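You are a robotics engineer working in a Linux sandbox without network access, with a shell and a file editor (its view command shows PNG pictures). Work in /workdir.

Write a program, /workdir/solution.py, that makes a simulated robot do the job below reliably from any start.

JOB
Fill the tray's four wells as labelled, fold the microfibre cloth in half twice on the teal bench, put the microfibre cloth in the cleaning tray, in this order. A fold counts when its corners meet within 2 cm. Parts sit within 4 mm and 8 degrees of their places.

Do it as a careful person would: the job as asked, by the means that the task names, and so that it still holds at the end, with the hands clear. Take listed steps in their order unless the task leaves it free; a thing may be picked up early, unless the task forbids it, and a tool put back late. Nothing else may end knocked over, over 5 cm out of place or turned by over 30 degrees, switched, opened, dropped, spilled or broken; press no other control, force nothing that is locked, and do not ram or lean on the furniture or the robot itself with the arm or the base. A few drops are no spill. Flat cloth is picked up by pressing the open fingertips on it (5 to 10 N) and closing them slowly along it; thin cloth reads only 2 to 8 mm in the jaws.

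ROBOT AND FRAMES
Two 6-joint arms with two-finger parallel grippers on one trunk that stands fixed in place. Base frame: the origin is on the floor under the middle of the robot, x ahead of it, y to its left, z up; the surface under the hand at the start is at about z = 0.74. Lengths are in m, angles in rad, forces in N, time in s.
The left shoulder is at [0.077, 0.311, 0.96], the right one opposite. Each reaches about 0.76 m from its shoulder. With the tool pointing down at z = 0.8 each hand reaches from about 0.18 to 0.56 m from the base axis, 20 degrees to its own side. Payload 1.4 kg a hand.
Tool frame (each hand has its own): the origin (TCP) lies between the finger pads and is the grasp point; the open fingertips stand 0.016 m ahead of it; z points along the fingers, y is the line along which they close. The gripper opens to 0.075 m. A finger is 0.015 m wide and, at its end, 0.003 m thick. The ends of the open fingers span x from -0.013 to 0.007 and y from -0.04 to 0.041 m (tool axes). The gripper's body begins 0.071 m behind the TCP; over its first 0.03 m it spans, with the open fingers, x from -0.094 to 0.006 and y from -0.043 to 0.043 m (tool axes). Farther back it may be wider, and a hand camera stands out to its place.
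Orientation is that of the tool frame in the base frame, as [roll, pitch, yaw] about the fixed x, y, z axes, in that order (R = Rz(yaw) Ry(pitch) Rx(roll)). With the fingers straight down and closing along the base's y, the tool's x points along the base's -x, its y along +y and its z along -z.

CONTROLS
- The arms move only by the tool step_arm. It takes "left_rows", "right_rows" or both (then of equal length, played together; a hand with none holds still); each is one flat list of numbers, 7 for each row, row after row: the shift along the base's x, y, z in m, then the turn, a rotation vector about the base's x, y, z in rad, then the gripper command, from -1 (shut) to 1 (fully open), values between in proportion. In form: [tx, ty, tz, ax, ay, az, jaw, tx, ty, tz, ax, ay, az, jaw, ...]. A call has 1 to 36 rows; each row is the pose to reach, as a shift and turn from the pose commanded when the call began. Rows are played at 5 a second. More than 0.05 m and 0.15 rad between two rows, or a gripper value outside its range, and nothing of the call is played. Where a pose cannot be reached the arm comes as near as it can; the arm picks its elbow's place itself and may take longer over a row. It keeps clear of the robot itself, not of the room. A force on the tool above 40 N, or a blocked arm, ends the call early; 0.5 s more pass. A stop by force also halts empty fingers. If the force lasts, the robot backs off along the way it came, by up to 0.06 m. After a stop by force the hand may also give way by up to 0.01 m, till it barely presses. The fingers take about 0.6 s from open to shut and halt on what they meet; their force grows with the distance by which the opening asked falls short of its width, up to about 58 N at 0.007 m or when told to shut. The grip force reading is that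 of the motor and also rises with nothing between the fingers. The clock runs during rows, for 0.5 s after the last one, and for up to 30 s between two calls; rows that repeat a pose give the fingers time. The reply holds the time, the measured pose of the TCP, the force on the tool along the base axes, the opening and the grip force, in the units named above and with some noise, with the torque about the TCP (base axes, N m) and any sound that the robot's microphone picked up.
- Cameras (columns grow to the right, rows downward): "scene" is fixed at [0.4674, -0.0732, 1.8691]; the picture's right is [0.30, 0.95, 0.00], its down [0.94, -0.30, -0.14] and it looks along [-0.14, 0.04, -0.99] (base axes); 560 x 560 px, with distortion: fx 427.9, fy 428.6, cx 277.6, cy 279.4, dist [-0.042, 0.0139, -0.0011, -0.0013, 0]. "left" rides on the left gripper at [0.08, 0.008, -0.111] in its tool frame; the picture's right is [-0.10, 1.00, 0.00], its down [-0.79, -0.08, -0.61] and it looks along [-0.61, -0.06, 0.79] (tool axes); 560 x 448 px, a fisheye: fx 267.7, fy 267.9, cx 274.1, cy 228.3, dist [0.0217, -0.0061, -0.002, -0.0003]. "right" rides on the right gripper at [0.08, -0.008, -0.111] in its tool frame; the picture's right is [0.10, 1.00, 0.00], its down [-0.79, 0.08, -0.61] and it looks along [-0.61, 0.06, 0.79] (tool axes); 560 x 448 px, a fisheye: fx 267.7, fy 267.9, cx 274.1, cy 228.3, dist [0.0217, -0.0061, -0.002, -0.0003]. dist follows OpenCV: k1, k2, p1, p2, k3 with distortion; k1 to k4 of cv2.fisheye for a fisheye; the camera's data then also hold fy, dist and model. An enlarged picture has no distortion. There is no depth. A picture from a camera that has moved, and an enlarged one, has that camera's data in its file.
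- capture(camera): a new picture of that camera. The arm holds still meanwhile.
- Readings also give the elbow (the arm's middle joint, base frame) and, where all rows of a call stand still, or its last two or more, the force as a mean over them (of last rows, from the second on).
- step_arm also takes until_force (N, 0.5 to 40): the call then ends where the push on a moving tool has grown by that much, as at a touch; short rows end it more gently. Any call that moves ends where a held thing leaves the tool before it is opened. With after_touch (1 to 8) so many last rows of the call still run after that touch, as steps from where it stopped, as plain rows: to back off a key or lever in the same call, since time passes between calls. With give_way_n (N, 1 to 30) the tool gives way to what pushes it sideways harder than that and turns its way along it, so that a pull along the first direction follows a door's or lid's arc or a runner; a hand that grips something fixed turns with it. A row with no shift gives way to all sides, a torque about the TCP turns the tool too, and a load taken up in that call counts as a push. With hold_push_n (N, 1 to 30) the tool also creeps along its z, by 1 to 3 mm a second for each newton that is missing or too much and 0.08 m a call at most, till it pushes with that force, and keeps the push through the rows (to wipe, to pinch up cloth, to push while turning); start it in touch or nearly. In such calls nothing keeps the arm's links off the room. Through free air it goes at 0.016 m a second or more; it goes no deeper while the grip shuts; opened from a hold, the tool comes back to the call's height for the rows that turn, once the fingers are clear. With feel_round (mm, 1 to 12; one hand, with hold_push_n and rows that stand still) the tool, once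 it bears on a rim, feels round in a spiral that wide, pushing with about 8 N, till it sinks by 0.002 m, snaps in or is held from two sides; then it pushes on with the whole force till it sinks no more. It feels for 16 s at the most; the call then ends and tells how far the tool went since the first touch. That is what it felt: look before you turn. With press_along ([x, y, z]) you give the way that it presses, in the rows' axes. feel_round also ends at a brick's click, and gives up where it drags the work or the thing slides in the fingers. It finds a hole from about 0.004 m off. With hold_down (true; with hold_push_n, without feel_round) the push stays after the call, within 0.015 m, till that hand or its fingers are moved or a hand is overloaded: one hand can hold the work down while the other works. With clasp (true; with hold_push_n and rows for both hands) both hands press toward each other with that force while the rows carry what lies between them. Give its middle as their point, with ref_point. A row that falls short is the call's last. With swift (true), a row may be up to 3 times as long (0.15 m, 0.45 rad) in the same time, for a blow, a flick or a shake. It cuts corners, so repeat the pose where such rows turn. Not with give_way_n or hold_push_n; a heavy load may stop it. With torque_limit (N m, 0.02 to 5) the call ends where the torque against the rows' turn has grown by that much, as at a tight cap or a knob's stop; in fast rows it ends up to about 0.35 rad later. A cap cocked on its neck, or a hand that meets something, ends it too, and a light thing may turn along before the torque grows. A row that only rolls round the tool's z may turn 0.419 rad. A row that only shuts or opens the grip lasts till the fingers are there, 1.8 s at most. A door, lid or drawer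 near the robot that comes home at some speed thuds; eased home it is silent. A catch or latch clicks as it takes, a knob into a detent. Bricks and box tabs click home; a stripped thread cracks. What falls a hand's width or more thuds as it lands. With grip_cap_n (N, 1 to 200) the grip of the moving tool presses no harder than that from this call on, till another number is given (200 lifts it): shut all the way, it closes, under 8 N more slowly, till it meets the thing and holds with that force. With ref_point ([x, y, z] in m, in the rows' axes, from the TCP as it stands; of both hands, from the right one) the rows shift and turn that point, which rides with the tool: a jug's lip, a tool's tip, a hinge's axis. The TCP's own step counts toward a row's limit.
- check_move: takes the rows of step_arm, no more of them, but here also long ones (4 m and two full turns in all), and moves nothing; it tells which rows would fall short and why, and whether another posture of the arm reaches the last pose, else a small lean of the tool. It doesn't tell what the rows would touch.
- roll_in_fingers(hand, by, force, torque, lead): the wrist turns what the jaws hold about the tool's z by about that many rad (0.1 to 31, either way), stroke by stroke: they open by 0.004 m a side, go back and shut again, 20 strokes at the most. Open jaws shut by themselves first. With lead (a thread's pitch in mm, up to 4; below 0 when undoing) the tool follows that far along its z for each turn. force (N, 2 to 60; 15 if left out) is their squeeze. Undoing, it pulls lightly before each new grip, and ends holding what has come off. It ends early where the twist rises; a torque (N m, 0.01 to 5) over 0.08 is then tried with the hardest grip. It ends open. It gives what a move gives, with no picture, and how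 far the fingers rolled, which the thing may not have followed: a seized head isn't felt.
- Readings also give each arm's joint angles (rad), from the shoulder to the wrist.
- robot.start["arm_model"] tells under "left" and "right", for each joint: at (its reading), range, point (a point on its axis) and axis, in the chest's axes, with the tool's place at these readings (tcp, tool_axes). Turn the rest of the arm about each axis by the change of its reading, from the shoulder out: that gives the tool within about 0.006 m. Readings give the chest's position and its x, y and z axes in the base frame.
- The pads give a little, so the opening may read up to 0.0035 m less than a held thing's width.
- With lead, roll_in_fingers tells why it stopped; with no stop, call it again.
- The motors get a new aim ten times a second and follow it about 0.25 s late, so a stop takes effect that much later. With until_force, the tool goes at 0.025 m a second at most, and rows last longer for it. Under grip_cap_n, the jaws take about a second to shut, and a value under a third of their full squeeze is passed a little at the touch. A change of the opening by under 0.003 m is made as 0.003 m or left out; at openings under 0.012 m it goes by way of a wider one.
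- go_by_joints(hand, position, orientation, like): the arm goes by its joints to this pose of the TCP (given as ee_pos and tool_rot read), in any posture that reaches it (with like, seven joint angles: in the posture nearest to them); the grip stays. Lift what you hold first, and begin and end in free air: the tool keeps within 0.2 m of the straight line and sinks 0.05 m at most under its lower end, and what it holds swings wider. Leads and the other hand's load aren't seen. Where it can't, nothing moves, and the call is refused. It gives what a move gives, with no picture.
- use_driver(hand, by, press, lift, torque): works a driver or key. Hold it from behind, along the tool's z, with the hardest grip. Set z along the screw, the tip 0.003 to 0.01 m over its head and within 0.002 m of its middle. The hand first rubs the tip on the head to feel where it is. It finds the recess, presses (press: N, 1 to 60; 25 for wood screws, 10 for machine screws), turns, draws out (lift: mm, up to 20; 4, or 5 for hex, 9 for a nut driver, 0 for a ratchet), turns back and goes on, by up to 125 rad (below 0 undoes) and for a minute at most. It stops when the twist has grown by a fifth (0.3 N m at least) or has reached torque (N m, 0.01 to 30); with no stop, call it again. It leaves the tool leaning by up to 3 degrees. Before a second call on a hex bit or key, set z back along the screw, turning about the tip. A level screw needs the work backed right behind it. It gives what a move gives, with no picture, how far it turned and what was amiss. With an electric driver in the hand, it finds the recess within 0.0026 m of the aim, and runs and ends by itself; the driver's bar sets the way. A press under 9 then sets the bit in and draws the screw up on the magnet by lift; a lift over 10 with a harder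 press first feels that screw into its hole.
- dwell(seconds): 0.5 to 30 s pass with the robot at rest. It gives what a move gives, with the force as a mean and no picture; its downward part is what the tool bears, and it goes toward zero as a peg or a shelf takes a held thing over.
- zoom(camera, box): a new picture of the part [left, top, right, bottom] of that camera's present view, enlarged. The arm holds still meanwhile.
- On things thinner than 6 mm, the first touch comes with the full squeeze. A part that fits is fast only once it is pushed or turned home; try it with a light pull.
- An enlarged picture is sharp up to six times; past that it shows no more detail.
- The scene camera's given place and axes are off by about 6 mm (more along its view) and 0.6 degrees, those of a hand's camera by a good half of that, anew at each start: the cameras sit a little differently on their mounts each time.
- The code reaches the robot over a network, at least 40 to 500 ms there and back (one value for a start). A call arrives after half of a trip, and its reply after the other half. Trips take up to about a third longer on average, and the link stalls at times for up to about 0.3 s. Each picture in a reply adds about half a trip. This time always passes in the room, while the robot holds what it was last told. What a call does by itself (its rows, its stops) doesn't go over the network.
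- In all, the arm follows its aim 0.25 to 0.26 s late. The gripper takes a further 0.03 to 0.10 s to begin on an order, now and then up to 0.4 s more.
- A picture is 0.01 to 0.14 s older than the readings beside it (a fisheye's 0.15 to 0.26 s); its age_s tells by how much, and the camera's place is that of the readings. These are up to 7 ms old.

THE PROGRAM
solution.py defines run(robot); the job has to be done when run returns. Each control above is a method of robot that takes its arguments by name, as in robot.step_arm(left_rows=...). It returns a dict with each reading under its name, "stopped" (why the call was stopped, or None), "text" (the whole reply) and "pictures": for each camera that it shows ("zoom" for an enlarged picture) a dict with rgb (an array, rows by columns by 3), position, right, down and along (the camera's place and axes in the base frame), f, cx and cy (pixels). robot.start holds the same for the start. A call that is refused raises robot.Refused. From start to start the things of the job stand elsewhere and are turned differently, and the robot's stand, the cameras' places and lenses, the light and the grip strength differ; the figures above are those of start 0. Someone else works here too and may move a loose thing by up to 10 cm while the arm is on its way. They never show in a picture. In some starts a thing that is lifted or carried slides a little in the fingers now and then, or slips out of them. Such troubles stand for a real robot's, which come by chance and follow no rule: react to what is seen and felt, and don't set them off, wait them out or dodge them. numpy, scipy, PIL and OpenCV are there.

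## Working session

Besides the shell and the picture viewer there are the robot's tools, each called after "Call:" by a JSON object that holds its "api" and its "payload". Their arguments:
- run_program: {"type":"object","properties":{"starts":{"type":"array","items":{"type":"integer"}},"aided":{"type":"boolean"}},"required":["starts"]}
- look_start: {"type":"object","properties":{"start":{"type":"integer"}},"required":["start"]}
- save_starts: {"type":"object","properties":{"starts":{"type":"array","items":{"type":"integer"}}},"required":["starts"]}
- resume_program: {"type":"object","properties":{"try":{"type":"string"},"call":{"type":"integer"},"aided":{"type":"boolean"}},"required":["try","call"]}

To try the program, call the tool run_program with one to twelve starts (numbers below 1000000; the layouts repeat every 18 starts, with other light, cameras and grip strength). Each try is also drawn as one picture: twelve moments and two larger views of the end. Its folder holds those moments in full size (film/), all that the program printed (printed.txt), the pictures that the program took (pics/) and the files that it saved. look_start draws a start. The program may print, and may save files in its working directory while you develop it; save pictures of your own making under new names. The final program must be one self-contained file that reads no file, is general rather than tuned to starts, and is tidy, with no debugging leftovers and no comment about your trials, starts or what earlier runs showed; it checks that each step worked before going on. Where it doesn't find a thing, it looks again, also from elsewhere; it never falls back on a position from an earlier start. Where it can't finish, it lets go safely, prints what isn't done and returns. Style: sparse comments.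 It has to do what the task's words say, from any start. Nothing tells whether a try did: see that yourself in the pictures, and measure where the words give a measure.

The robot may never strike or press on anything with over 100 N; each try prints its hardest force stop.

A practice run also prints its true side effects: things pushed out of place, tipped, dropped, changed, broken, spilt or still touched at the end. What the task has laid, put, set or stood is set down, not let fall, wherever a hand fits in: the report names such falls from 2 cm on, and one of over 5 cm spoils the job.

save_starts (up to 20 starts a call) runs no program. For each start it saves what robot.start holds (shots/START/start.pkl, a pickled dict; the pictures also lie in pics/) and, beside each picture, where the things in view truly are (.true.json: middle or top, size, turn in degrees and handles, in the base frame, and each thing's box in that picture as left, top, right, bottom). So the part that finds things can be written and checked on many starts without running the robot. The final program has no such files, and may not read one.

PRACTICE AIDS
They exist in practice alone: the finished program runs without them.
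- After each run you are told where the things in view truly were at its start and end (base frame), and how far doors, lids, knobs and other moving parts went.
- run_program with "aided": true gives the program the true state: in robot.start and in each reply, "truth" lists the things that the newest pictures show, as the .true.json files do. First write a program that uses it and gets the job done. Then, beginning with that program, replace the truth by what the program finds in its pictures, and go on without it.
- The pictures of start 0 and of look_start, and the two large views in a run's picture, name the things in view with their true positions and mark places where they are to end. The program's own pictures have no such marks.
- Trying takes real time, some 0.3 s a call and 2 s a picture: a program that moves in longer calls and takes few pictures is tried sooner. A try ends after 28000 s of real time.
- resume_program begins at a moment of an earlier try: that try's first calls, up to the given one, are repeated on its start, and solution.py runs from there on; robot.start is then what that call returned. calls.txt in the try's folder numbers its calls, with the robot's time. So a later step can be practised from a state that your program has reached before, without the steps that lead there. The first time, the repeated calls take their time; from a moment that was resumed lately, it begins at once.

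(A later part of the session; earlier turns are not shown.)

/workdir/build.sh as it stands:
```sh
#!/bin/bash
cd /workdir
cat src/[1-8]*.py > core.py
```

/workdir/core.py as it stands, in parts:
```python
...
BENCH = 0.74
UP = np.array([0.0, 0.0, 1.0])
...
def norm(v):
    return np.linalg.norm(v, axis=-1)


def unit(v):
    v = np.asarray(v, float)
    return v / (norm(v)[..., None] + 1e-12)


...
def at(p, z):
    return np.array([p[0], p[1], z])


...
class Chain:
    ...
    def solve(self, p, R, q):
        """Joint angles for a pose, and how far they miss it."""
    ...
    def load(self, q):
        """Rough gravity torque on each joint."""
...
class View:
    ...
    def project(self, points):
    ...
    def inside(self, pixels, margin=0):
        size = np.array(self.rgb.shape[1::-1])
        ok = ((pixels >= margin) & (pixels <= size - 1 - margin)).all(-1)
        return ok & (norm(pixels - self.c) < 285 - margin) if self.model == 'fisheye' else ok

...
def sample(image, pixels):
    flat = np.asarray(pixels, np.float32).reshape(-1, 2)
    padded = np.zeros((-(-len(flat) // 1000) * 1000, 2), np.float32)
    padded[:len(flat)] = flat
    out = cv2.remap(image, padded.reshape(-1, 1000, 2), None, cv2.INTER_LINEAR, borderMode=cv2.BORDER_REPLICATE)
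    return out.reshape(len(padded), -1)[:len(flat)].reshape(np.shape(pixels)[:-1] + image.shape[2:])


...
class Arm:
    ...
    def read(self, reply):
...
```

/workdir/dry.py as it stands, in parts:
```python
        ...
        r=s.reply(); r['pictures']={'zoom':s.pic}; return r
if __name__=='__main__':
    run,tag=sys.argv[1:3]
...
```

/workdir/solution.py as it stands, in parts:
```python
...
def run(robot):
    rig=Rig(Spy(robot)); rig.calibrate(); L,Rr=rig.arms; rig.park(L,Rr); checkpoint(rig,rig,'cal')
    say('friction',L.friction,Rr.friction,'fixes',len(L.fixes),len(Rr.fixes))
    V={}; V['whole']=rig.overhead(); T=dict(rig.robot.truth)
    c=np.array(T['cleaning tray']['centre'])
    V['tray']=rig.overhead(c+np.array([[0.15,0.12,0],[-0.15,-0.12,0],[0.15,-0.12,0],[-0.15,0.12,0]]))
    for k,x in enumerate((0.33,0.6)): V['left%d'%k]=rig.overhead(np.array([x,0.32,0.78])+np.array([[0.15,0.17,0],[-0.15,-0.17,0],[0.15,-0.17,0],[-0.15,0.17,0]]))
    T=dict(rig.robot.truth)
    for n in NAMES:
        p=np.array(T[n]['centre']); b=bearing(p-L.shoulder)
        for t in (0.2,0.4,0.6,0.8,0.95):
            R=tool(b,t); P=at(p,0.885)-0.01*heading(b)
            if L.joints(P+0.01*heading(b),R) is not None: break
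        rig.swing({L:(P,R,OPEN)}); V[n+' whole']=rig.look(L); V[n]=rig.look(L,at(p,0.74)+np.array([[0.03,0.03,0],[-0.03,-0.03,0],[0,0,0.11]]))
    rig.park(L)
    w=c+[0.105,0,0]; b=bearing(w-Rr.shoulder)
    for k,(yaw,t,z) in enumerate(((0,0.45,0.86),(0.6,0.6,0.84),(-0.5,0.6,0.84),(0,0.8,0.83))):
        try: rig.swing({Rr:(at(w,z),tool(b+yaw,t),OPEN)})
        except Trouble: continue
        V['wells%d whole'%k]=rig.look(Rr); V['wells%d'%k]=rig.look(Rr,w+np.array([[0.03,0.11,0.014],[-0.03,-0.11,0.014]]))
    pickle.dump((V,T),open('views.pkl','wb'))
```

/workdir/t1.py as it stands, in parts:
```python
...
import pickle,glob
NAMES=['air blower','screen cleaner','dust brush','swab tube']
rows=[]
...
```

View /workdir/tmp/m.png

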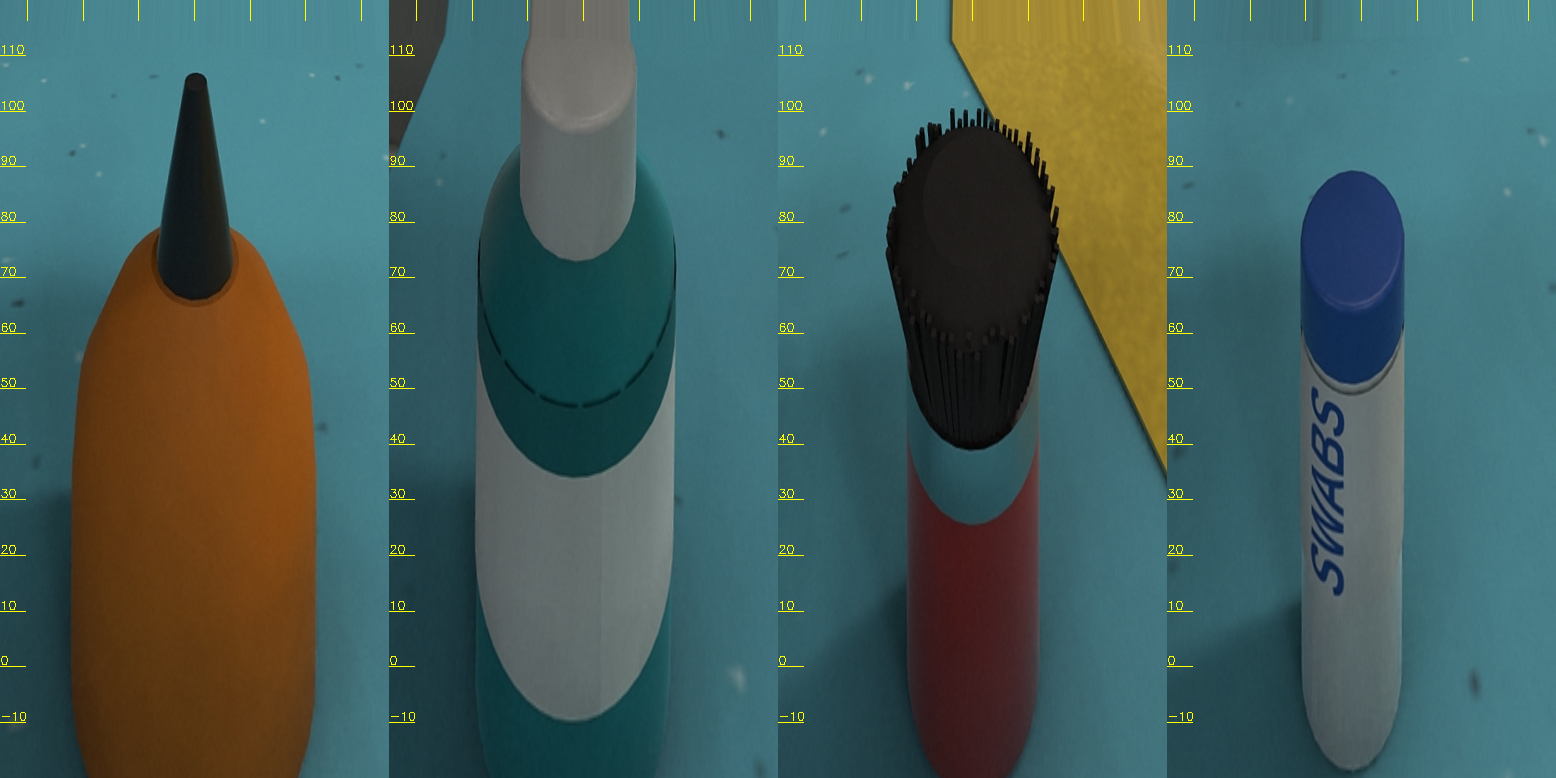

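View /workdir/tmp/m2.png

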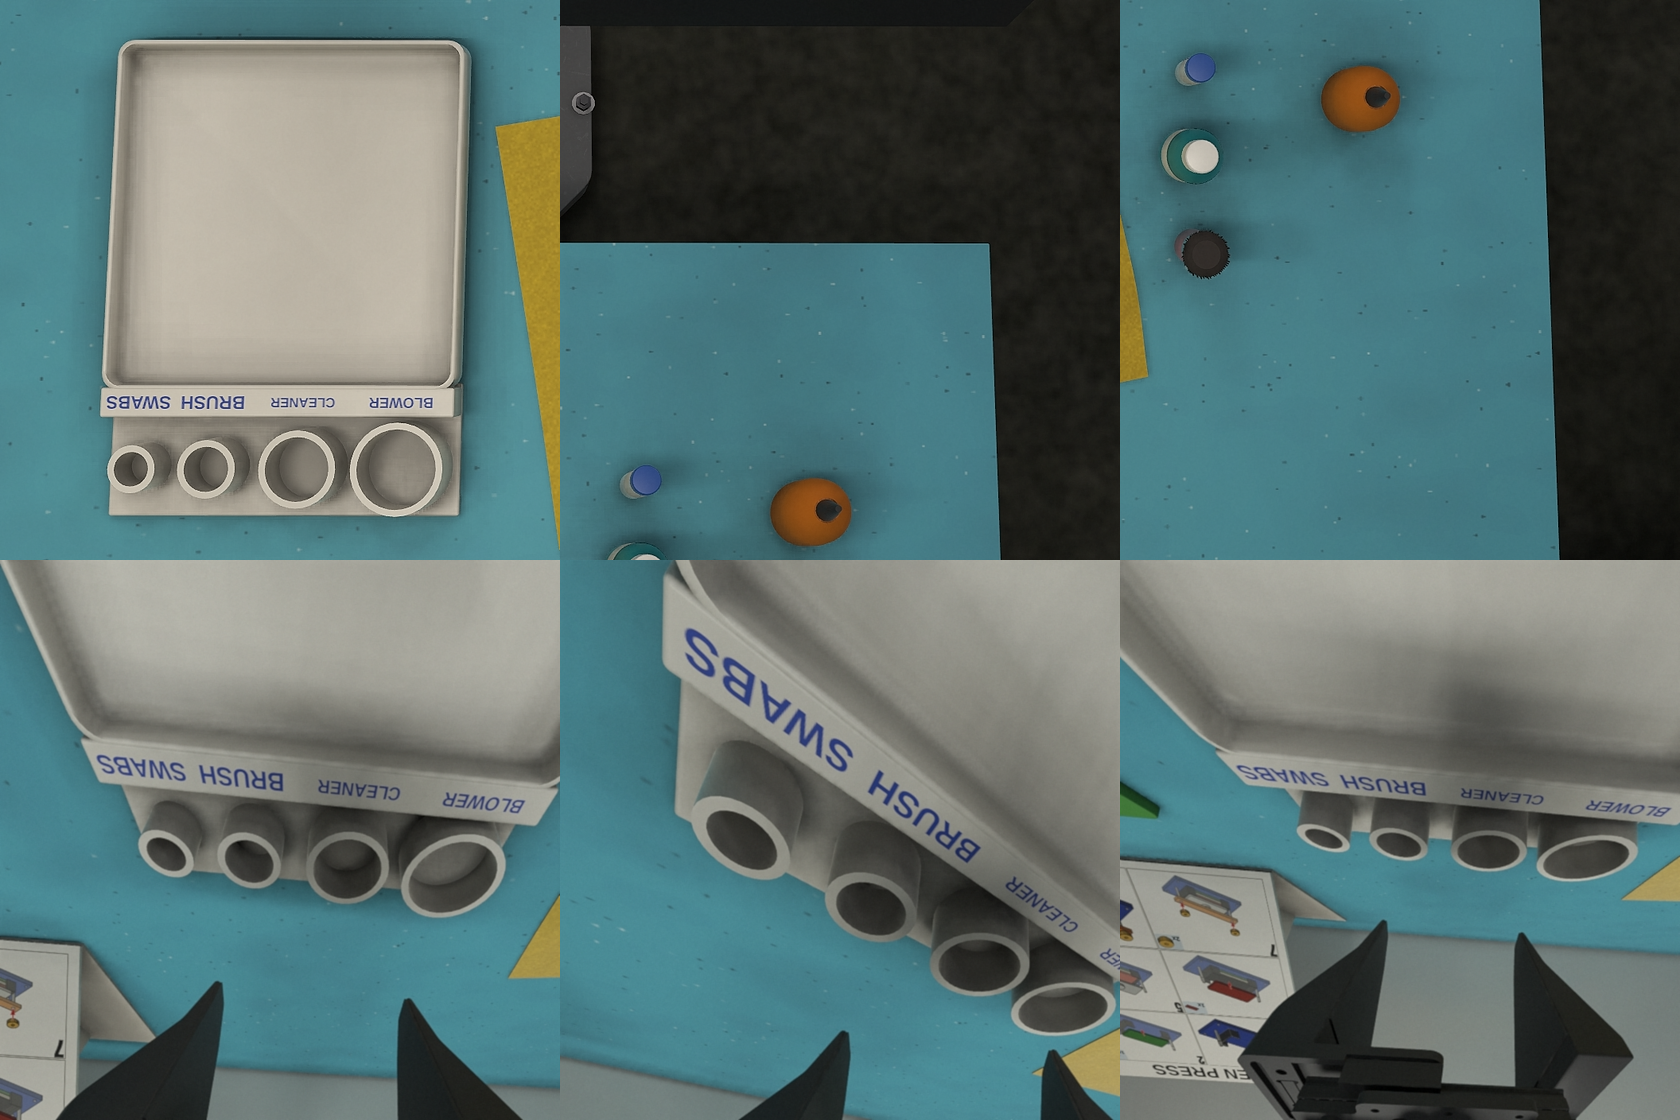

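```bash
cd /workdir; cat > src/40_fit.py <<'E'
# ---------------------------------------------------------------- fitting outlines

def snap(view, edges, pivot, spans, priors):
    """Shift and turn (about pivot) that lay model edges on the picture's edges, and the share that lie on one.

    Edges are points, tangents and signs (which side is brighter, or 0). Spans are the motions searched widely,
    priors those that are then refined, each as rows of shift and turn.
    """
    points, tangents, signs = edges
    pixels = view.project(points)
    keep = view.inside(pixels, 3)
    if keep.sum() < 30:
        return np.zeros(6), 0.0
    points, tangents, signs, pixels = points[keep], tangents[keep], signs[keep], pixels[keep]
    along = unit(view.project(points + 1e-4 * tangents) - pixels)
    normal = along[:, ::-1] * [1, -1]
    G = np.stack([((view.project(points + 1e-4 * e) - pixels) * normal).sum(1) / 1e-4 for e in np.eye(3)], 1)
    J = np.hstack([G, np.cross(points - pivot, G)])
    reach = int(min(np.abs(J @ spans.T).sum(1).max(), 150)) + 8
    offsets = np.arange(-reach, reach + 1)
    image = cv2.GaussianBlur(np.log(view.rgb.astype(np.float32) + 12), (0, 0), 0.9)
    lines = pixels[:, None] + offsets[:, None] * normal[:, None]
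    slope = np.gradient(sum(sample(image, lines + k * along[:, None]) for k in (-1.5, 0, 1.5)) / 3, axis=1)
    size = np.where(signs[:, None] == 0, norm(slope), np.maximum(signs[:, None] * slope.sum(2), 0) / np.sqrt(3))
    strength = size / (size + 0.05)
    strength -= ndimage.uniform_filter1d(strength, 15)
    rows = np.arange(len(points))

    ticks = np.array([np.linspace(-1, 1, {1: 81, 2: 41, 3: 15}.get(len(spans), 9))] * len(spans))
    grid = np.stack(np.meshgrid(*ticks), -1).reshape(-1, len(spans)) @ spans
    step = np.abs(J @ spans.T).mean(0).max() * (ticks[0, 1] - ticks[0, 0])
    x = np.zeros(6)
    for scale in (1, 0.25, 0.06):
        wide = ndimage.maximum_filter1d(strength, 2 * int(step * scale / 2) + 1)
        trials = x + scale * grid
        index = np.clip(np.rint(trials @ J.T).astype(int) + reach, 0, 2 * reach)
        x = trials[ndimage.uniform_filter1d(wide, 3)[rows, index].sum(1).argmax()]

    A = J @ priors.T
    for window in (4, 3, 2, 2):
        guess = J @ x
        near = np.abs(offsets - guess[:, None]) <= window
        k = np.clip(np.where(near, size, -1).argmax(1), 1, 2 * reach - 1)
        a, b, c = size[rows, k - 1], size[rows, k], size[rows, k + 1]
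        miss = offsets[k] + np.clip(0.5 * (c - a) / (2 * b - a - c + 1e-9), -0.5, 0.5) - guess
        seen = (b >= a) & (b >= c) & (strength[rows, k] > 0.08)
        w = 0.2 * seen / (1 + miss ** 2)
        known = np.linalg.lstsq(priors.T, x, rcond=None)[0]
        x = x + np.linalg.solve(A.T @ (A * w[:, None]) + np.eye(len(priors)), A.T @ (w * miss) - known) @ priors
    return x, float(np.mean(seen & (np.abs(miss) < 1.5)))


def shifts(size, *ways):
    return np.array([np.r_[size * np.asarray(way), 0, 0, 0] for way in ways])


def turns(size, *ways):
    return np.roll(shifts(size, *ways), 3, 1)


def circle(count):
    angles = (np.arange(count) + 0.5) * 2 * np.pi / count
    return np.c_[np.cos(angles), np.sin(angles), np.zeros(count)]


class Shape:
    """A turned body: rows of height, radius (mm), whether a line shows there, and the colour from there up."""

    def __init__(self, *rows):
        self.z, self.r = np.array([row[:2] for row in rows]).T / 1000
        self.marked = [row[2] for row in rows]
        self.colours = [row[3] for row in rows]
        self.height, self.widest = self.z[-1], self.r.max()

    def radius(self, z):
        return np.interp(z, self.z, self.r, left=0, right=0)

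    def _visible(self, points, eye):
        march = points[:, None] + unit(eye - points)[:, None] * np.arange(0.002, 0.13, 0.002)[:, None]
        return (norm(march[..., :2]) > self.radius(march[..., 2]) - 0.0002).all(1)

    @staticmethod
    def _frame(foot, axis, camera):
        x = unit(np.cross(np.cross(axis, camera - foot + 1e-6), axis))
        R = np.array([x, np.cross(axis, x), axis]).T
        return R, (camera - foot) @ R

    def edges(self, foot, axis, camera):
        R, eye = self._frame(foot, axis, camera)
        points, tangents = [], []
        for z, r, marked in zip(self.z, self.r, self.marked):
            if marked:
                ring = circle(int(2 * np.pi * r / 0.0015))
                points += list(r * ring + z * UP)
                tangents += list(np.cross(UP, ring))
        for z in np.arange(0.001, self.height, 0.0015):
            r = self.radius(z)
            flare = (self.radius(z + 1e-4) - r) / 1e-4
            cos = (r + flare * (eye[2] - z)) / max(eye[0], 1e-6)
            for sin in np.sqrt(1 - cos ** 2) * np.array([1, -1]) if abs(cos) < 0.95 else ():
                points.append([r * cos, r * sin, z])
                tangents.append([flare * cos, flare * sin, 1])
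        points, tangents = np.array(points), np.array(tangents)
        keep = self._visible(points, eye)
        return foot + points[keep] @ R.T, tangents[keep] @ R.T, np.zeros(keep.sum())
E
cat > t2.py <<'E'
from core import *
import pickle,glob
S={'air blower':[(0,20,1,'o'),(4,22,0,'o'),(50,22,0,'o'),(62,17.5,0,'o'),(73,8,0,'o'),(73.5,6.8,1,'k'),(104,2,1,'k')],
'screen cleaner':[(0,17.3,1,'t'),(20,17.5,1,'w'),(59,17.5,1,'t'),(70,17.5,1,'t'),(85,10.3,1,'w'),(107,10.3,1,'w')],
'dust brush':[(0,11.7,1,'r'),(43,11.7,1,'x'),(54,11.5,1,'k'),(80,14.5,1,'k')],
'swab tube':[(0,9,1,'w'),(63.8,9,0,'w'),(64,9.3,1,'b'),(77.5,9.3,1,'b')]}
def draw(v,P,col=(255,255,0),im=None):
    im=v.rgb.copy() if im is None else im
    for x,y in v.project(P): cv2.circle(im,(int(x*16),int(y*16)),8,col,-1,cv2.LINE_AA,4)
    return im
X,Y=np.eye(3)[:2]
if __name__=='__main__':
  rows=[]
  for f in sorted(glob.glob('runs/127_*/views.pkl')):
    V,T=pickle.load(open(f,'rb')); ims=[]
    for n,rowsn in S.items():
        sh=Shape(*rowsn); v=V[n]; b0=b=at(T[n]['centre'],BENCH)
        for it in range(2):
            x,q=snap(v,sh.edges(b,UP,v.p),b,shifts(0.006 if it==0 else 0.001,X,Y),np.vstack([shifts(0.01,X,Y),shifts(0.001,UP)])); b=b+x[:3]
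        print(f[9:17],n,np.round((b-b0)*1e3,1),round(q,2))
        ims.append(draw(v,sh.edges(b,UP,v.p)[0])[:,130:430])
    rows.append(np.hstack(ims))
  cv2.imwrite('tmp/m.png',np.vstack(rows[1:])[...,::-1])
E
./build.sh; time python t2.py
```

```text
start216 air blower [ 1.2 -0.8 -0.7] 0.56
start216 screen cleaner [ 2.3 -2.1  0.3] 0.41
start216 dust brush [-0.9  0.1  0.8] 0.53
start216 swab tube [ 0.5 -1.1  0.6] 0.62
start219 air blower [ 1.2  0.7 -0.8] 0.66
start219 screen cleaner [ 3.  -0.6  1.1] 0.38
start219 dust brush [-1.3  0.1 -0.1] 0.56
start219 swab tube [ 1.5 -0.4  0. ] 0.76
start221 air blower [0.6 0.  0. ] 0.57
start221 screen cleaner [2.7 1.9 0.9] 0.4
start221 dust brush [ 1.6 -0.3  1.5] 0.44
start221 swab tube [ 0.4  1.7 -0.2] 0.63
real	0m1.033s
user	0m1.684s
sys	0m0.128s
```

View /workdir/tmp/m.png

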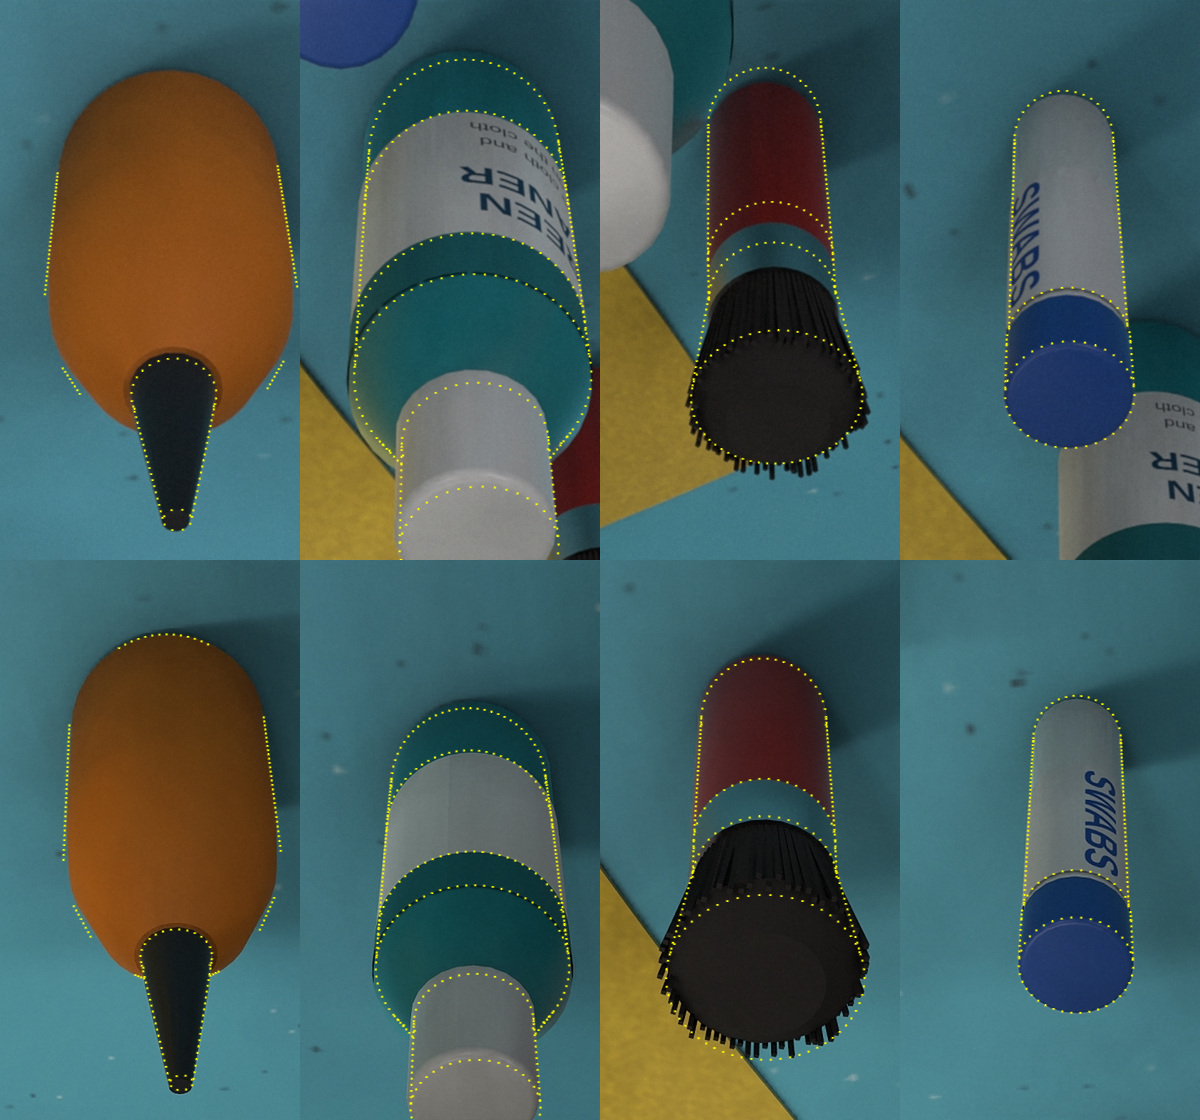

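```bash
cd /workdir; cat > t3.py <<'E'
from t2 import *
S={'air blower':[(0,20,1,'o'),(3,21.5,1,'o'),(40,21.7,0,'o'),(52,20.5,0,'o'),(62,16,0,'o'),(72,8,0,'o'),(72.5,6.8,1,'k'),(104,2,1,'k')],
'screen cleaner':[(0,17.5,1,'t'),(21,17.7,1,'w'),(60,17.7,1,'t'),(71,17.7,1,'t'),(85,10.4,1,'w'),(107,10.3,1,'w')],
'dust brush':[(0,11.7,1,'r'),(44,11.7,1,'x'),(54,11.5,1,'k'),(80,15,0,'k')],
'swab tube':[(0,9,1,'w'),(64,9,0,'w'),(65,9.3,1,'b'),(78,9.3,1,'b')]}
D=[pickle.load(open(f,'rb')) for f in sorted(glob.glob('runs/127_*/views.pkl'))]
def grad(v):
    im=cv2.GaussianBlur(np.log(v.rgb.astype(np.float32)+12),(0,0),1.3); gy,gx=np.gradient(im,axis=(0,1)); return gx,gy
def score(v,G,e):
    P,Tn,_=e; px=v.project(P); ok=v.inside(px,3); px=px[ok]; al=unit(v.project(P[ok]+1e-4*Tn[ok])-px); nn=al[:,::-1]*[1,-1]
    g=norm(sample(G[0],px)*nn[:,:1]+sample(G[1],px)*nn[:,1:]); return (g/(g+0.1)).mean()
out=[]
for n,rows in S.items():
    rows=[list(r) for r in rows]; W=[]
    for V,T in D:
        b=at(T[n]['centre'],BENCH); W.append([V[n],grad(V[n]),b,b])
    for it in range(5):
        sh=Shape(*rows)
        for w in W:
            v,G,b0,b=w
            for k in range(2):
                x,q=snap(v,sh.edges(b,UP,v.p),b,shifts(0.002 if k==0 else 0.0005,X,Y),np.vstack([shifts(0.01,X,Y),shifts(0.0003,UP)])); b=at(b+x[:3],BENCH)
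            w[3]=b
            if it==4: print(n,np.round((b-b0)*1e3,1),round(q,2))
        f=lambda rows: sum(score(v,G,Shape(*rows).edges(b,UP,v.p)) for v,G,_,b in W)
        for i in range(len(rows)):
            for j,rng in ((0,np.arange(-2,2.1,0.4)),(1,np.arange(-0.6,0.61,0.15))):
                if j==0 and (i==0 or not rows[i][2]): continue
                base=rows[i][j]; best=[]
                for dlt in rng/(1+it/2):
                    rows[i][j]=base+dlt
                    if all(a[0]<b[0] for a,b in zip(rows,rows[1:])): best.append((f(rows),base+dlt))
                rows[i][j]=max(best)[1]
    print(n,[(round(float(a),1),round(float(b),1),c,e) for a,b,c,e in rows])
    sh=Shape(*rows); out.append(np.vstack([draw(v,sh.edges(b,UP,v.p)[0])[:,130:430] for v,G,_,b in W[1:]]))
cv2.imwrite('tmp/m.png',np.hstack(out)[...,::-1])
# wells
Wl=np.array([[105,-77.5,11,15],[105,-34.5,13,17],[105,19.5,19.3,23.3],[105,77.5,23.5,27.5]])/1000; top=0.768
def rims(Wl,c,top):
    P=[];Tn=[];sg=[]
    for x,y,a,b in Wl:
        for r,s in ((a,1),(b,-1)):
            ring=circle(int(2*np.pi*r/0.002)); P+=list(at(c,top)+[x,y,0]+r*ring); Tn+=list(np.cross(UP,ring)); sg+=[s]*len(ring)
    return np.array(P),np.array(Tn),np.array(sg)
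for V,T in D:
    c=np.array(T['cleaning tray']['centre']); v=V['tray']; res=[]
    for w in Wl:
        best=[]
        for da in np.arange(-0.001,0.0011,0.0002):
            w2=w+[0,0,da,da]; x,q=snap(v,(lambda e:(e[0],e[1],-e[2]))(rims([w2],c,top)),c,shifts(0.005,X,Y),shifts(0.01,X,Y)); e=rims([w2+[x[0],x[1],0,0]],c,top); best.append((score(v,grad(v),e),*(w2+[x[0],x[1],0,0])*1e3,q))
        res.append(max(best)[1:])
    print(np.round(res,1).tolist())
E
time python t3.py
```

```text
air blower [-0.1 -0.6  0. ] 0.9
air blower [0.3 0.7 0. ] 0.97
air blower [0.9 0.1 0. ] 0.97
air blower [(0.0, 19.8, 1, 'o'), (3.0, 21.8, 1, 'o'), (40.0, 21.8, 0, 'o'), (52.0, 20.5, 0, 'o'), (62.0, 16.0, 0, 'o'), (72.0, 7.1, 0, 'o'), (73.0, 7.0, 1, 'k'), (104.6, 1.9, 1, 'k')]
screen cleaner [-0.3 -1.7  0. ] 0.57
screen cleaner [ 0.6 -0.3  0. ] 0.61
screen cleaner [2.9 1.9 0. ] 0.51
screen cleaner [(0.0, 16.7, 1, 't'), (21.8, 17.7, 1, 'w'), (60.1, 17.9, 1, 't'), (71.8, 17.7, 1, 't'), (87.0, 10.5, 1, 'w'), (107.8, 10.5, 1, 'w')]
dust brush [ 1.  -0.4  0. ] 0.96
dust brush [ 1.4 -0.6  0. ] 0.88
dust brush [ 1.6 -0.4  0. ] 0.82
dust brush [(0.0, 11.9, 1, 'r'), (44.8, 11.9, 1, 'x'), (56.5, 11.4, 1, 'k'), (80.0, 15.8, 0, 'k')]
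swab tube [ 0.3 -1.   0. ] 0.88
swab tube [ 0.9 -0.3  0. ] 0.85
swab tube [-0.3  1.8  0. ] 0.88
swab tube [(0.0, 8.8, 1, 'w'), (64.0, 9.5, 0, 'w'), (67.0, 9.3, 1, 'b'), (78.4, 9.2, 1, 'b')]
[[108.9, -83.5, 10.6, 14.6, 0.6], [110.5, -37.8, 12.2, 16.2, 0.9], [111.5, 15.1, 18.3, 22.3, 0.6], [111.1, 71.5, 22.5, 26.5, 0.7]]
[[109.8, -81.1, 10.0, 14.0, 0.6], [110.5, -36.2, 12.4, 16.4, 0.8], [111.3, 16.7, 18.3, 22.3, 0.6], [111.0, 73.0, 22.5, 26.5, 0.7]]
[[108.4, -82.6, 10.8, 14.8, 0.4], [109.8, -37.2, 12.4, 16.4, 0.9], [109.0, 13.8, 18.3, 22.3, 0.6], [110.7, 72.2, 22.5, 26.5, 0.8]]
real	0m16.643s
user	0m22.136s
sys	0m0.779s
```

View /workdir/tmp/m.png

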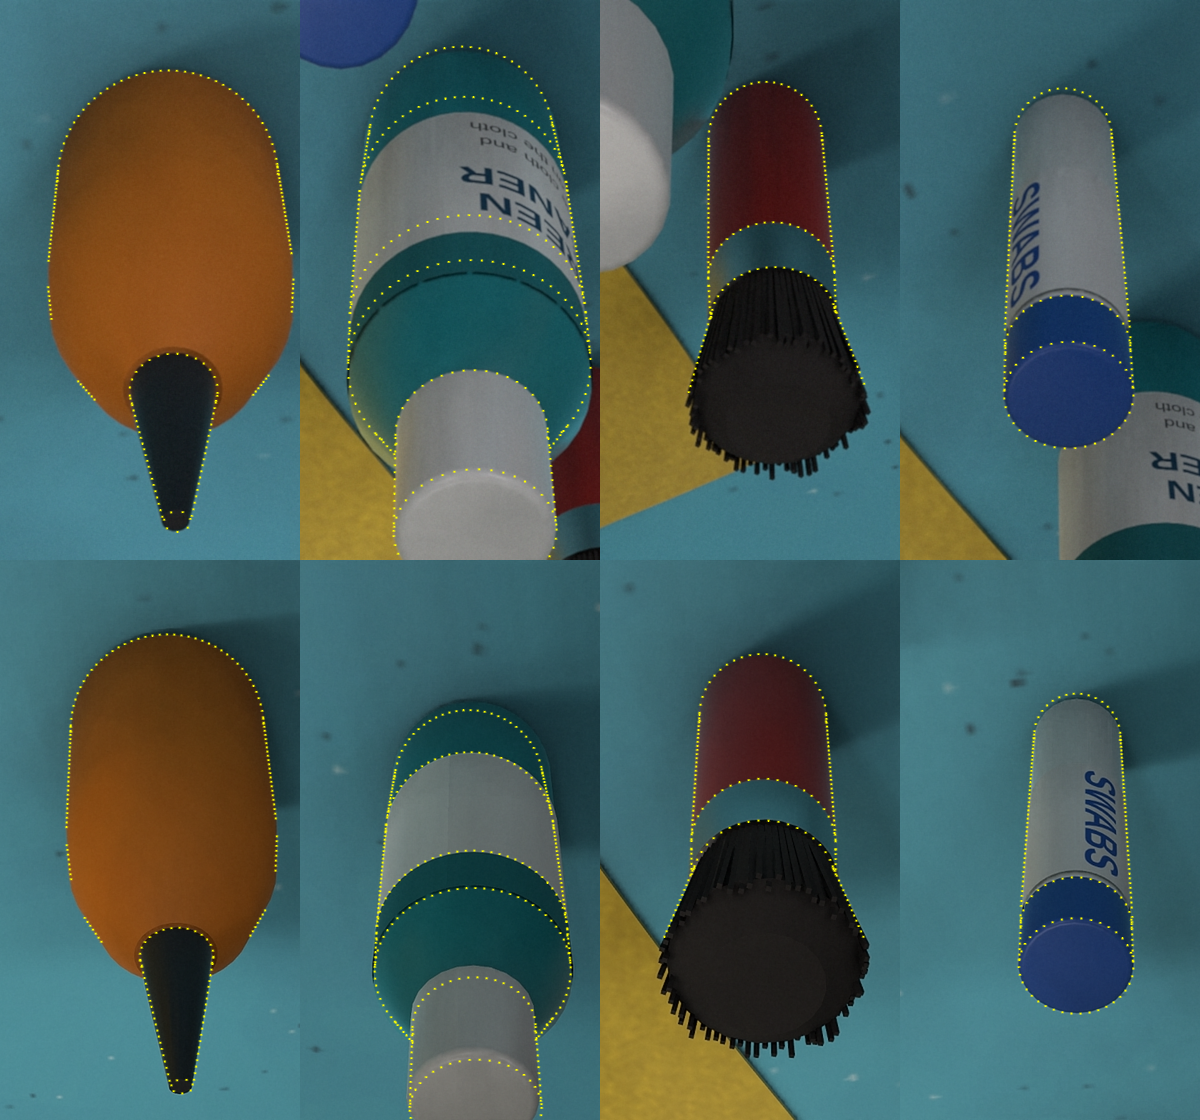

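```bash
cd /workdir; python - <<'E'
s=open('t3.py').read()
s=s.replace(s[s.index("S={"):s.index("D=[")],"""S={'screen cleaner':[(0,17.3,1,'t'),(25.5,17.8,1,'w'),(64.3,17.8,1,'t'),(75.3,17.7,1,'t'),(87,10.5,1,'w'),(108,10.5,0,'w')],
'swab tube':[(1.2,9,1,'w'),(64,9.1,0,'w'),(67.5,9.3,1,'b'),(78.3,9.2,1,'b')]}
""")
s=s[:s.index("Wl=np")]+'''
Wl=np.array([[110.5,-82.5,10.6,14.6],[110.5,-37,12.6,16.6],[110.5,15.5,18.6,22.6],[110.5,72.5,22.8,26.8]])/1000; top=0.768
def rims(Wl,c,top):
    P=[];Tn=[];sg=[]
    for x,y,a,b in Wl:
        for r,s in ((a,-1),(b,1)):
            ring=circle(int(2*np.pi*r/0.002)); P+=list(c+[x,y,0]+r*ring); Tn+=list(np.cross(UP,ring)); sg+=[s]*len(ring)
    return np.array(P),np.array(Tn),np.array(sg)
W=[[V[k],grad(V[k]),at(T['cleaning tray']['centre'],top),np.zeros(6),k] for V,T in D for k in ('tray','wells0','wells1','wells2','wells3') if k in V]
def ed(Wl,w):
    P,Tn,sg=rims(Wl,w[2],top); pv=w[2]+[0.11,0,0]; R=rot(w[3][3:]); return pv+w[3][:3]+(P-pv)@R.T,Tn@R.T,sg
for it in range(5):
    for w in W:
        for k in range(2):
            pv=w[2]+[0.11,0,0]; pri=np.vstack([shifts(0.01,X,Y),shifts(0.005 if w[4]!='tray' else 1e-5,UP),turns(0.02,UP),turns(0.003,X,Y)])
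            x,q=snap(w[0],ed(Wl,w),pv+w[3][:3],shifts(0.004 if k==0 else 0.001,X,Y,UP) if w[4]!='tray' else shifts(0.003,X,Y),pri); w[3]=w[3]+x
        if it==4: print(w[4],np.round(w[3][:3]*1e3,1),np.round(np.degrees(w[3][3:]),2),round(q,2))
    for i in range(4):
        for j in range(4):
            base=Wl[i,j]; best=[]
            for dl in np.arange(-0.0009,0.00091,0.00015)/(1+it/2):
                Wl[i,j]=base+dl; best.append((sum(score(w[0],w[1],ed(Wl[i:i+1],w)) for w in W),base+dl))
            Wl[i,j]=max(best)[1]
print(np.round(Wl*1e3,2))
cv2.imwrite('tmp/m2.png',np.hstack([draw(w[0],ed(Wl,w)[0]) for w in W[5:8]])[...,::-1])
'''
open('t3.py','w').write(s)
E
time python t3.py
```

```text
screen cleaner [ 0.2 -1.9  0. ] 0.9
screen cleaner [ 1.1 -0.5  0. ] 0.87
screen cleaner [1.1 1.6 0. ] 0.6
screen cleaner [(0.0, 17.2, 1, 't'), (26.1, 17.8, 1, 'w'), (63.6, 17.8, 1, 't'), (74.6, 18.1, 1, 't'), (86.3, 10.6, 1, 'w'), (108.0, 10.5, 0, 'w')]
swab tube [ 0.2 -1.   0. ] 0.9
swab tube [ 0.9 -0.3  0. ] 0.87
swab tube [-0.3  1.8  0. ] 0.9
swab tube [(1.2, 8.9, 1, 'w'), (64.0, 9.5, 0, 'w'), (67.1, 9.3, 1, 'b'), (78.4, 9.2, 1, 'b')]
tray [-0.2 -1.1 -0. ] [ 0.62 -0.04 -0.  ] 0.99
wells0 [ 1.5 -0.3 -1.9] [0.12 0.05 0.43] 1.0
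wells1 [ 1.1 -0.3 -1.8] [ 0.26 -0.03  0.29] 0.98
wells2 [ 0.6 -1.6 -0.7] [-0.08  0.17  0.17] 1.0
wells3 [ 1.  -1.3 -0.8] [ 0.15 -0.03  0.15] 1.0
tray [-0.2  0.5 -0. ] [1.45 0.17 0.04] 1.0
wells0 [ 1.4  0.5 -1.3] [0.28 0.13 0.22] 1.0
wells1 [ 0.7  0.8 -1.4] [ 0.28 -0.06  0.  ] 0.98
wells2 [ 0.6 -0.1 -0.8] [0.1  0.2  0.11] 1.0
wells3 [ 1.   1.  -1.1] [0.24 0.04 0.27] 1.0
tray [-0.7 -0.4 -0. ] [-0.35  0.14 -0.21] 0.95
wells0 [ 0.5  0.3 -1. ] [0.27 0.01 0.12] 0.99
wells1 [-0.2  1.2 -0.8] [ 0.17 -0.15 -0.  ] 0.98
wells2 [ 0.1 -0.7 -0.5] [0.1  0.11 0.16] 0.97
wells3 [ 0.1  0.1 -0.5] [ 0.19 -0.03  0.13] 0.99
[[110.75 -80.66   9.64  13.68]
 [110.71 -37.19  12.75  16.69]
 [110.62  15.2   18.15  22.19]
 [110.6   72.5   22.65  26.7 ]]
real	0m18.674s
user	0m26.387s
sys	0m1.088s
```

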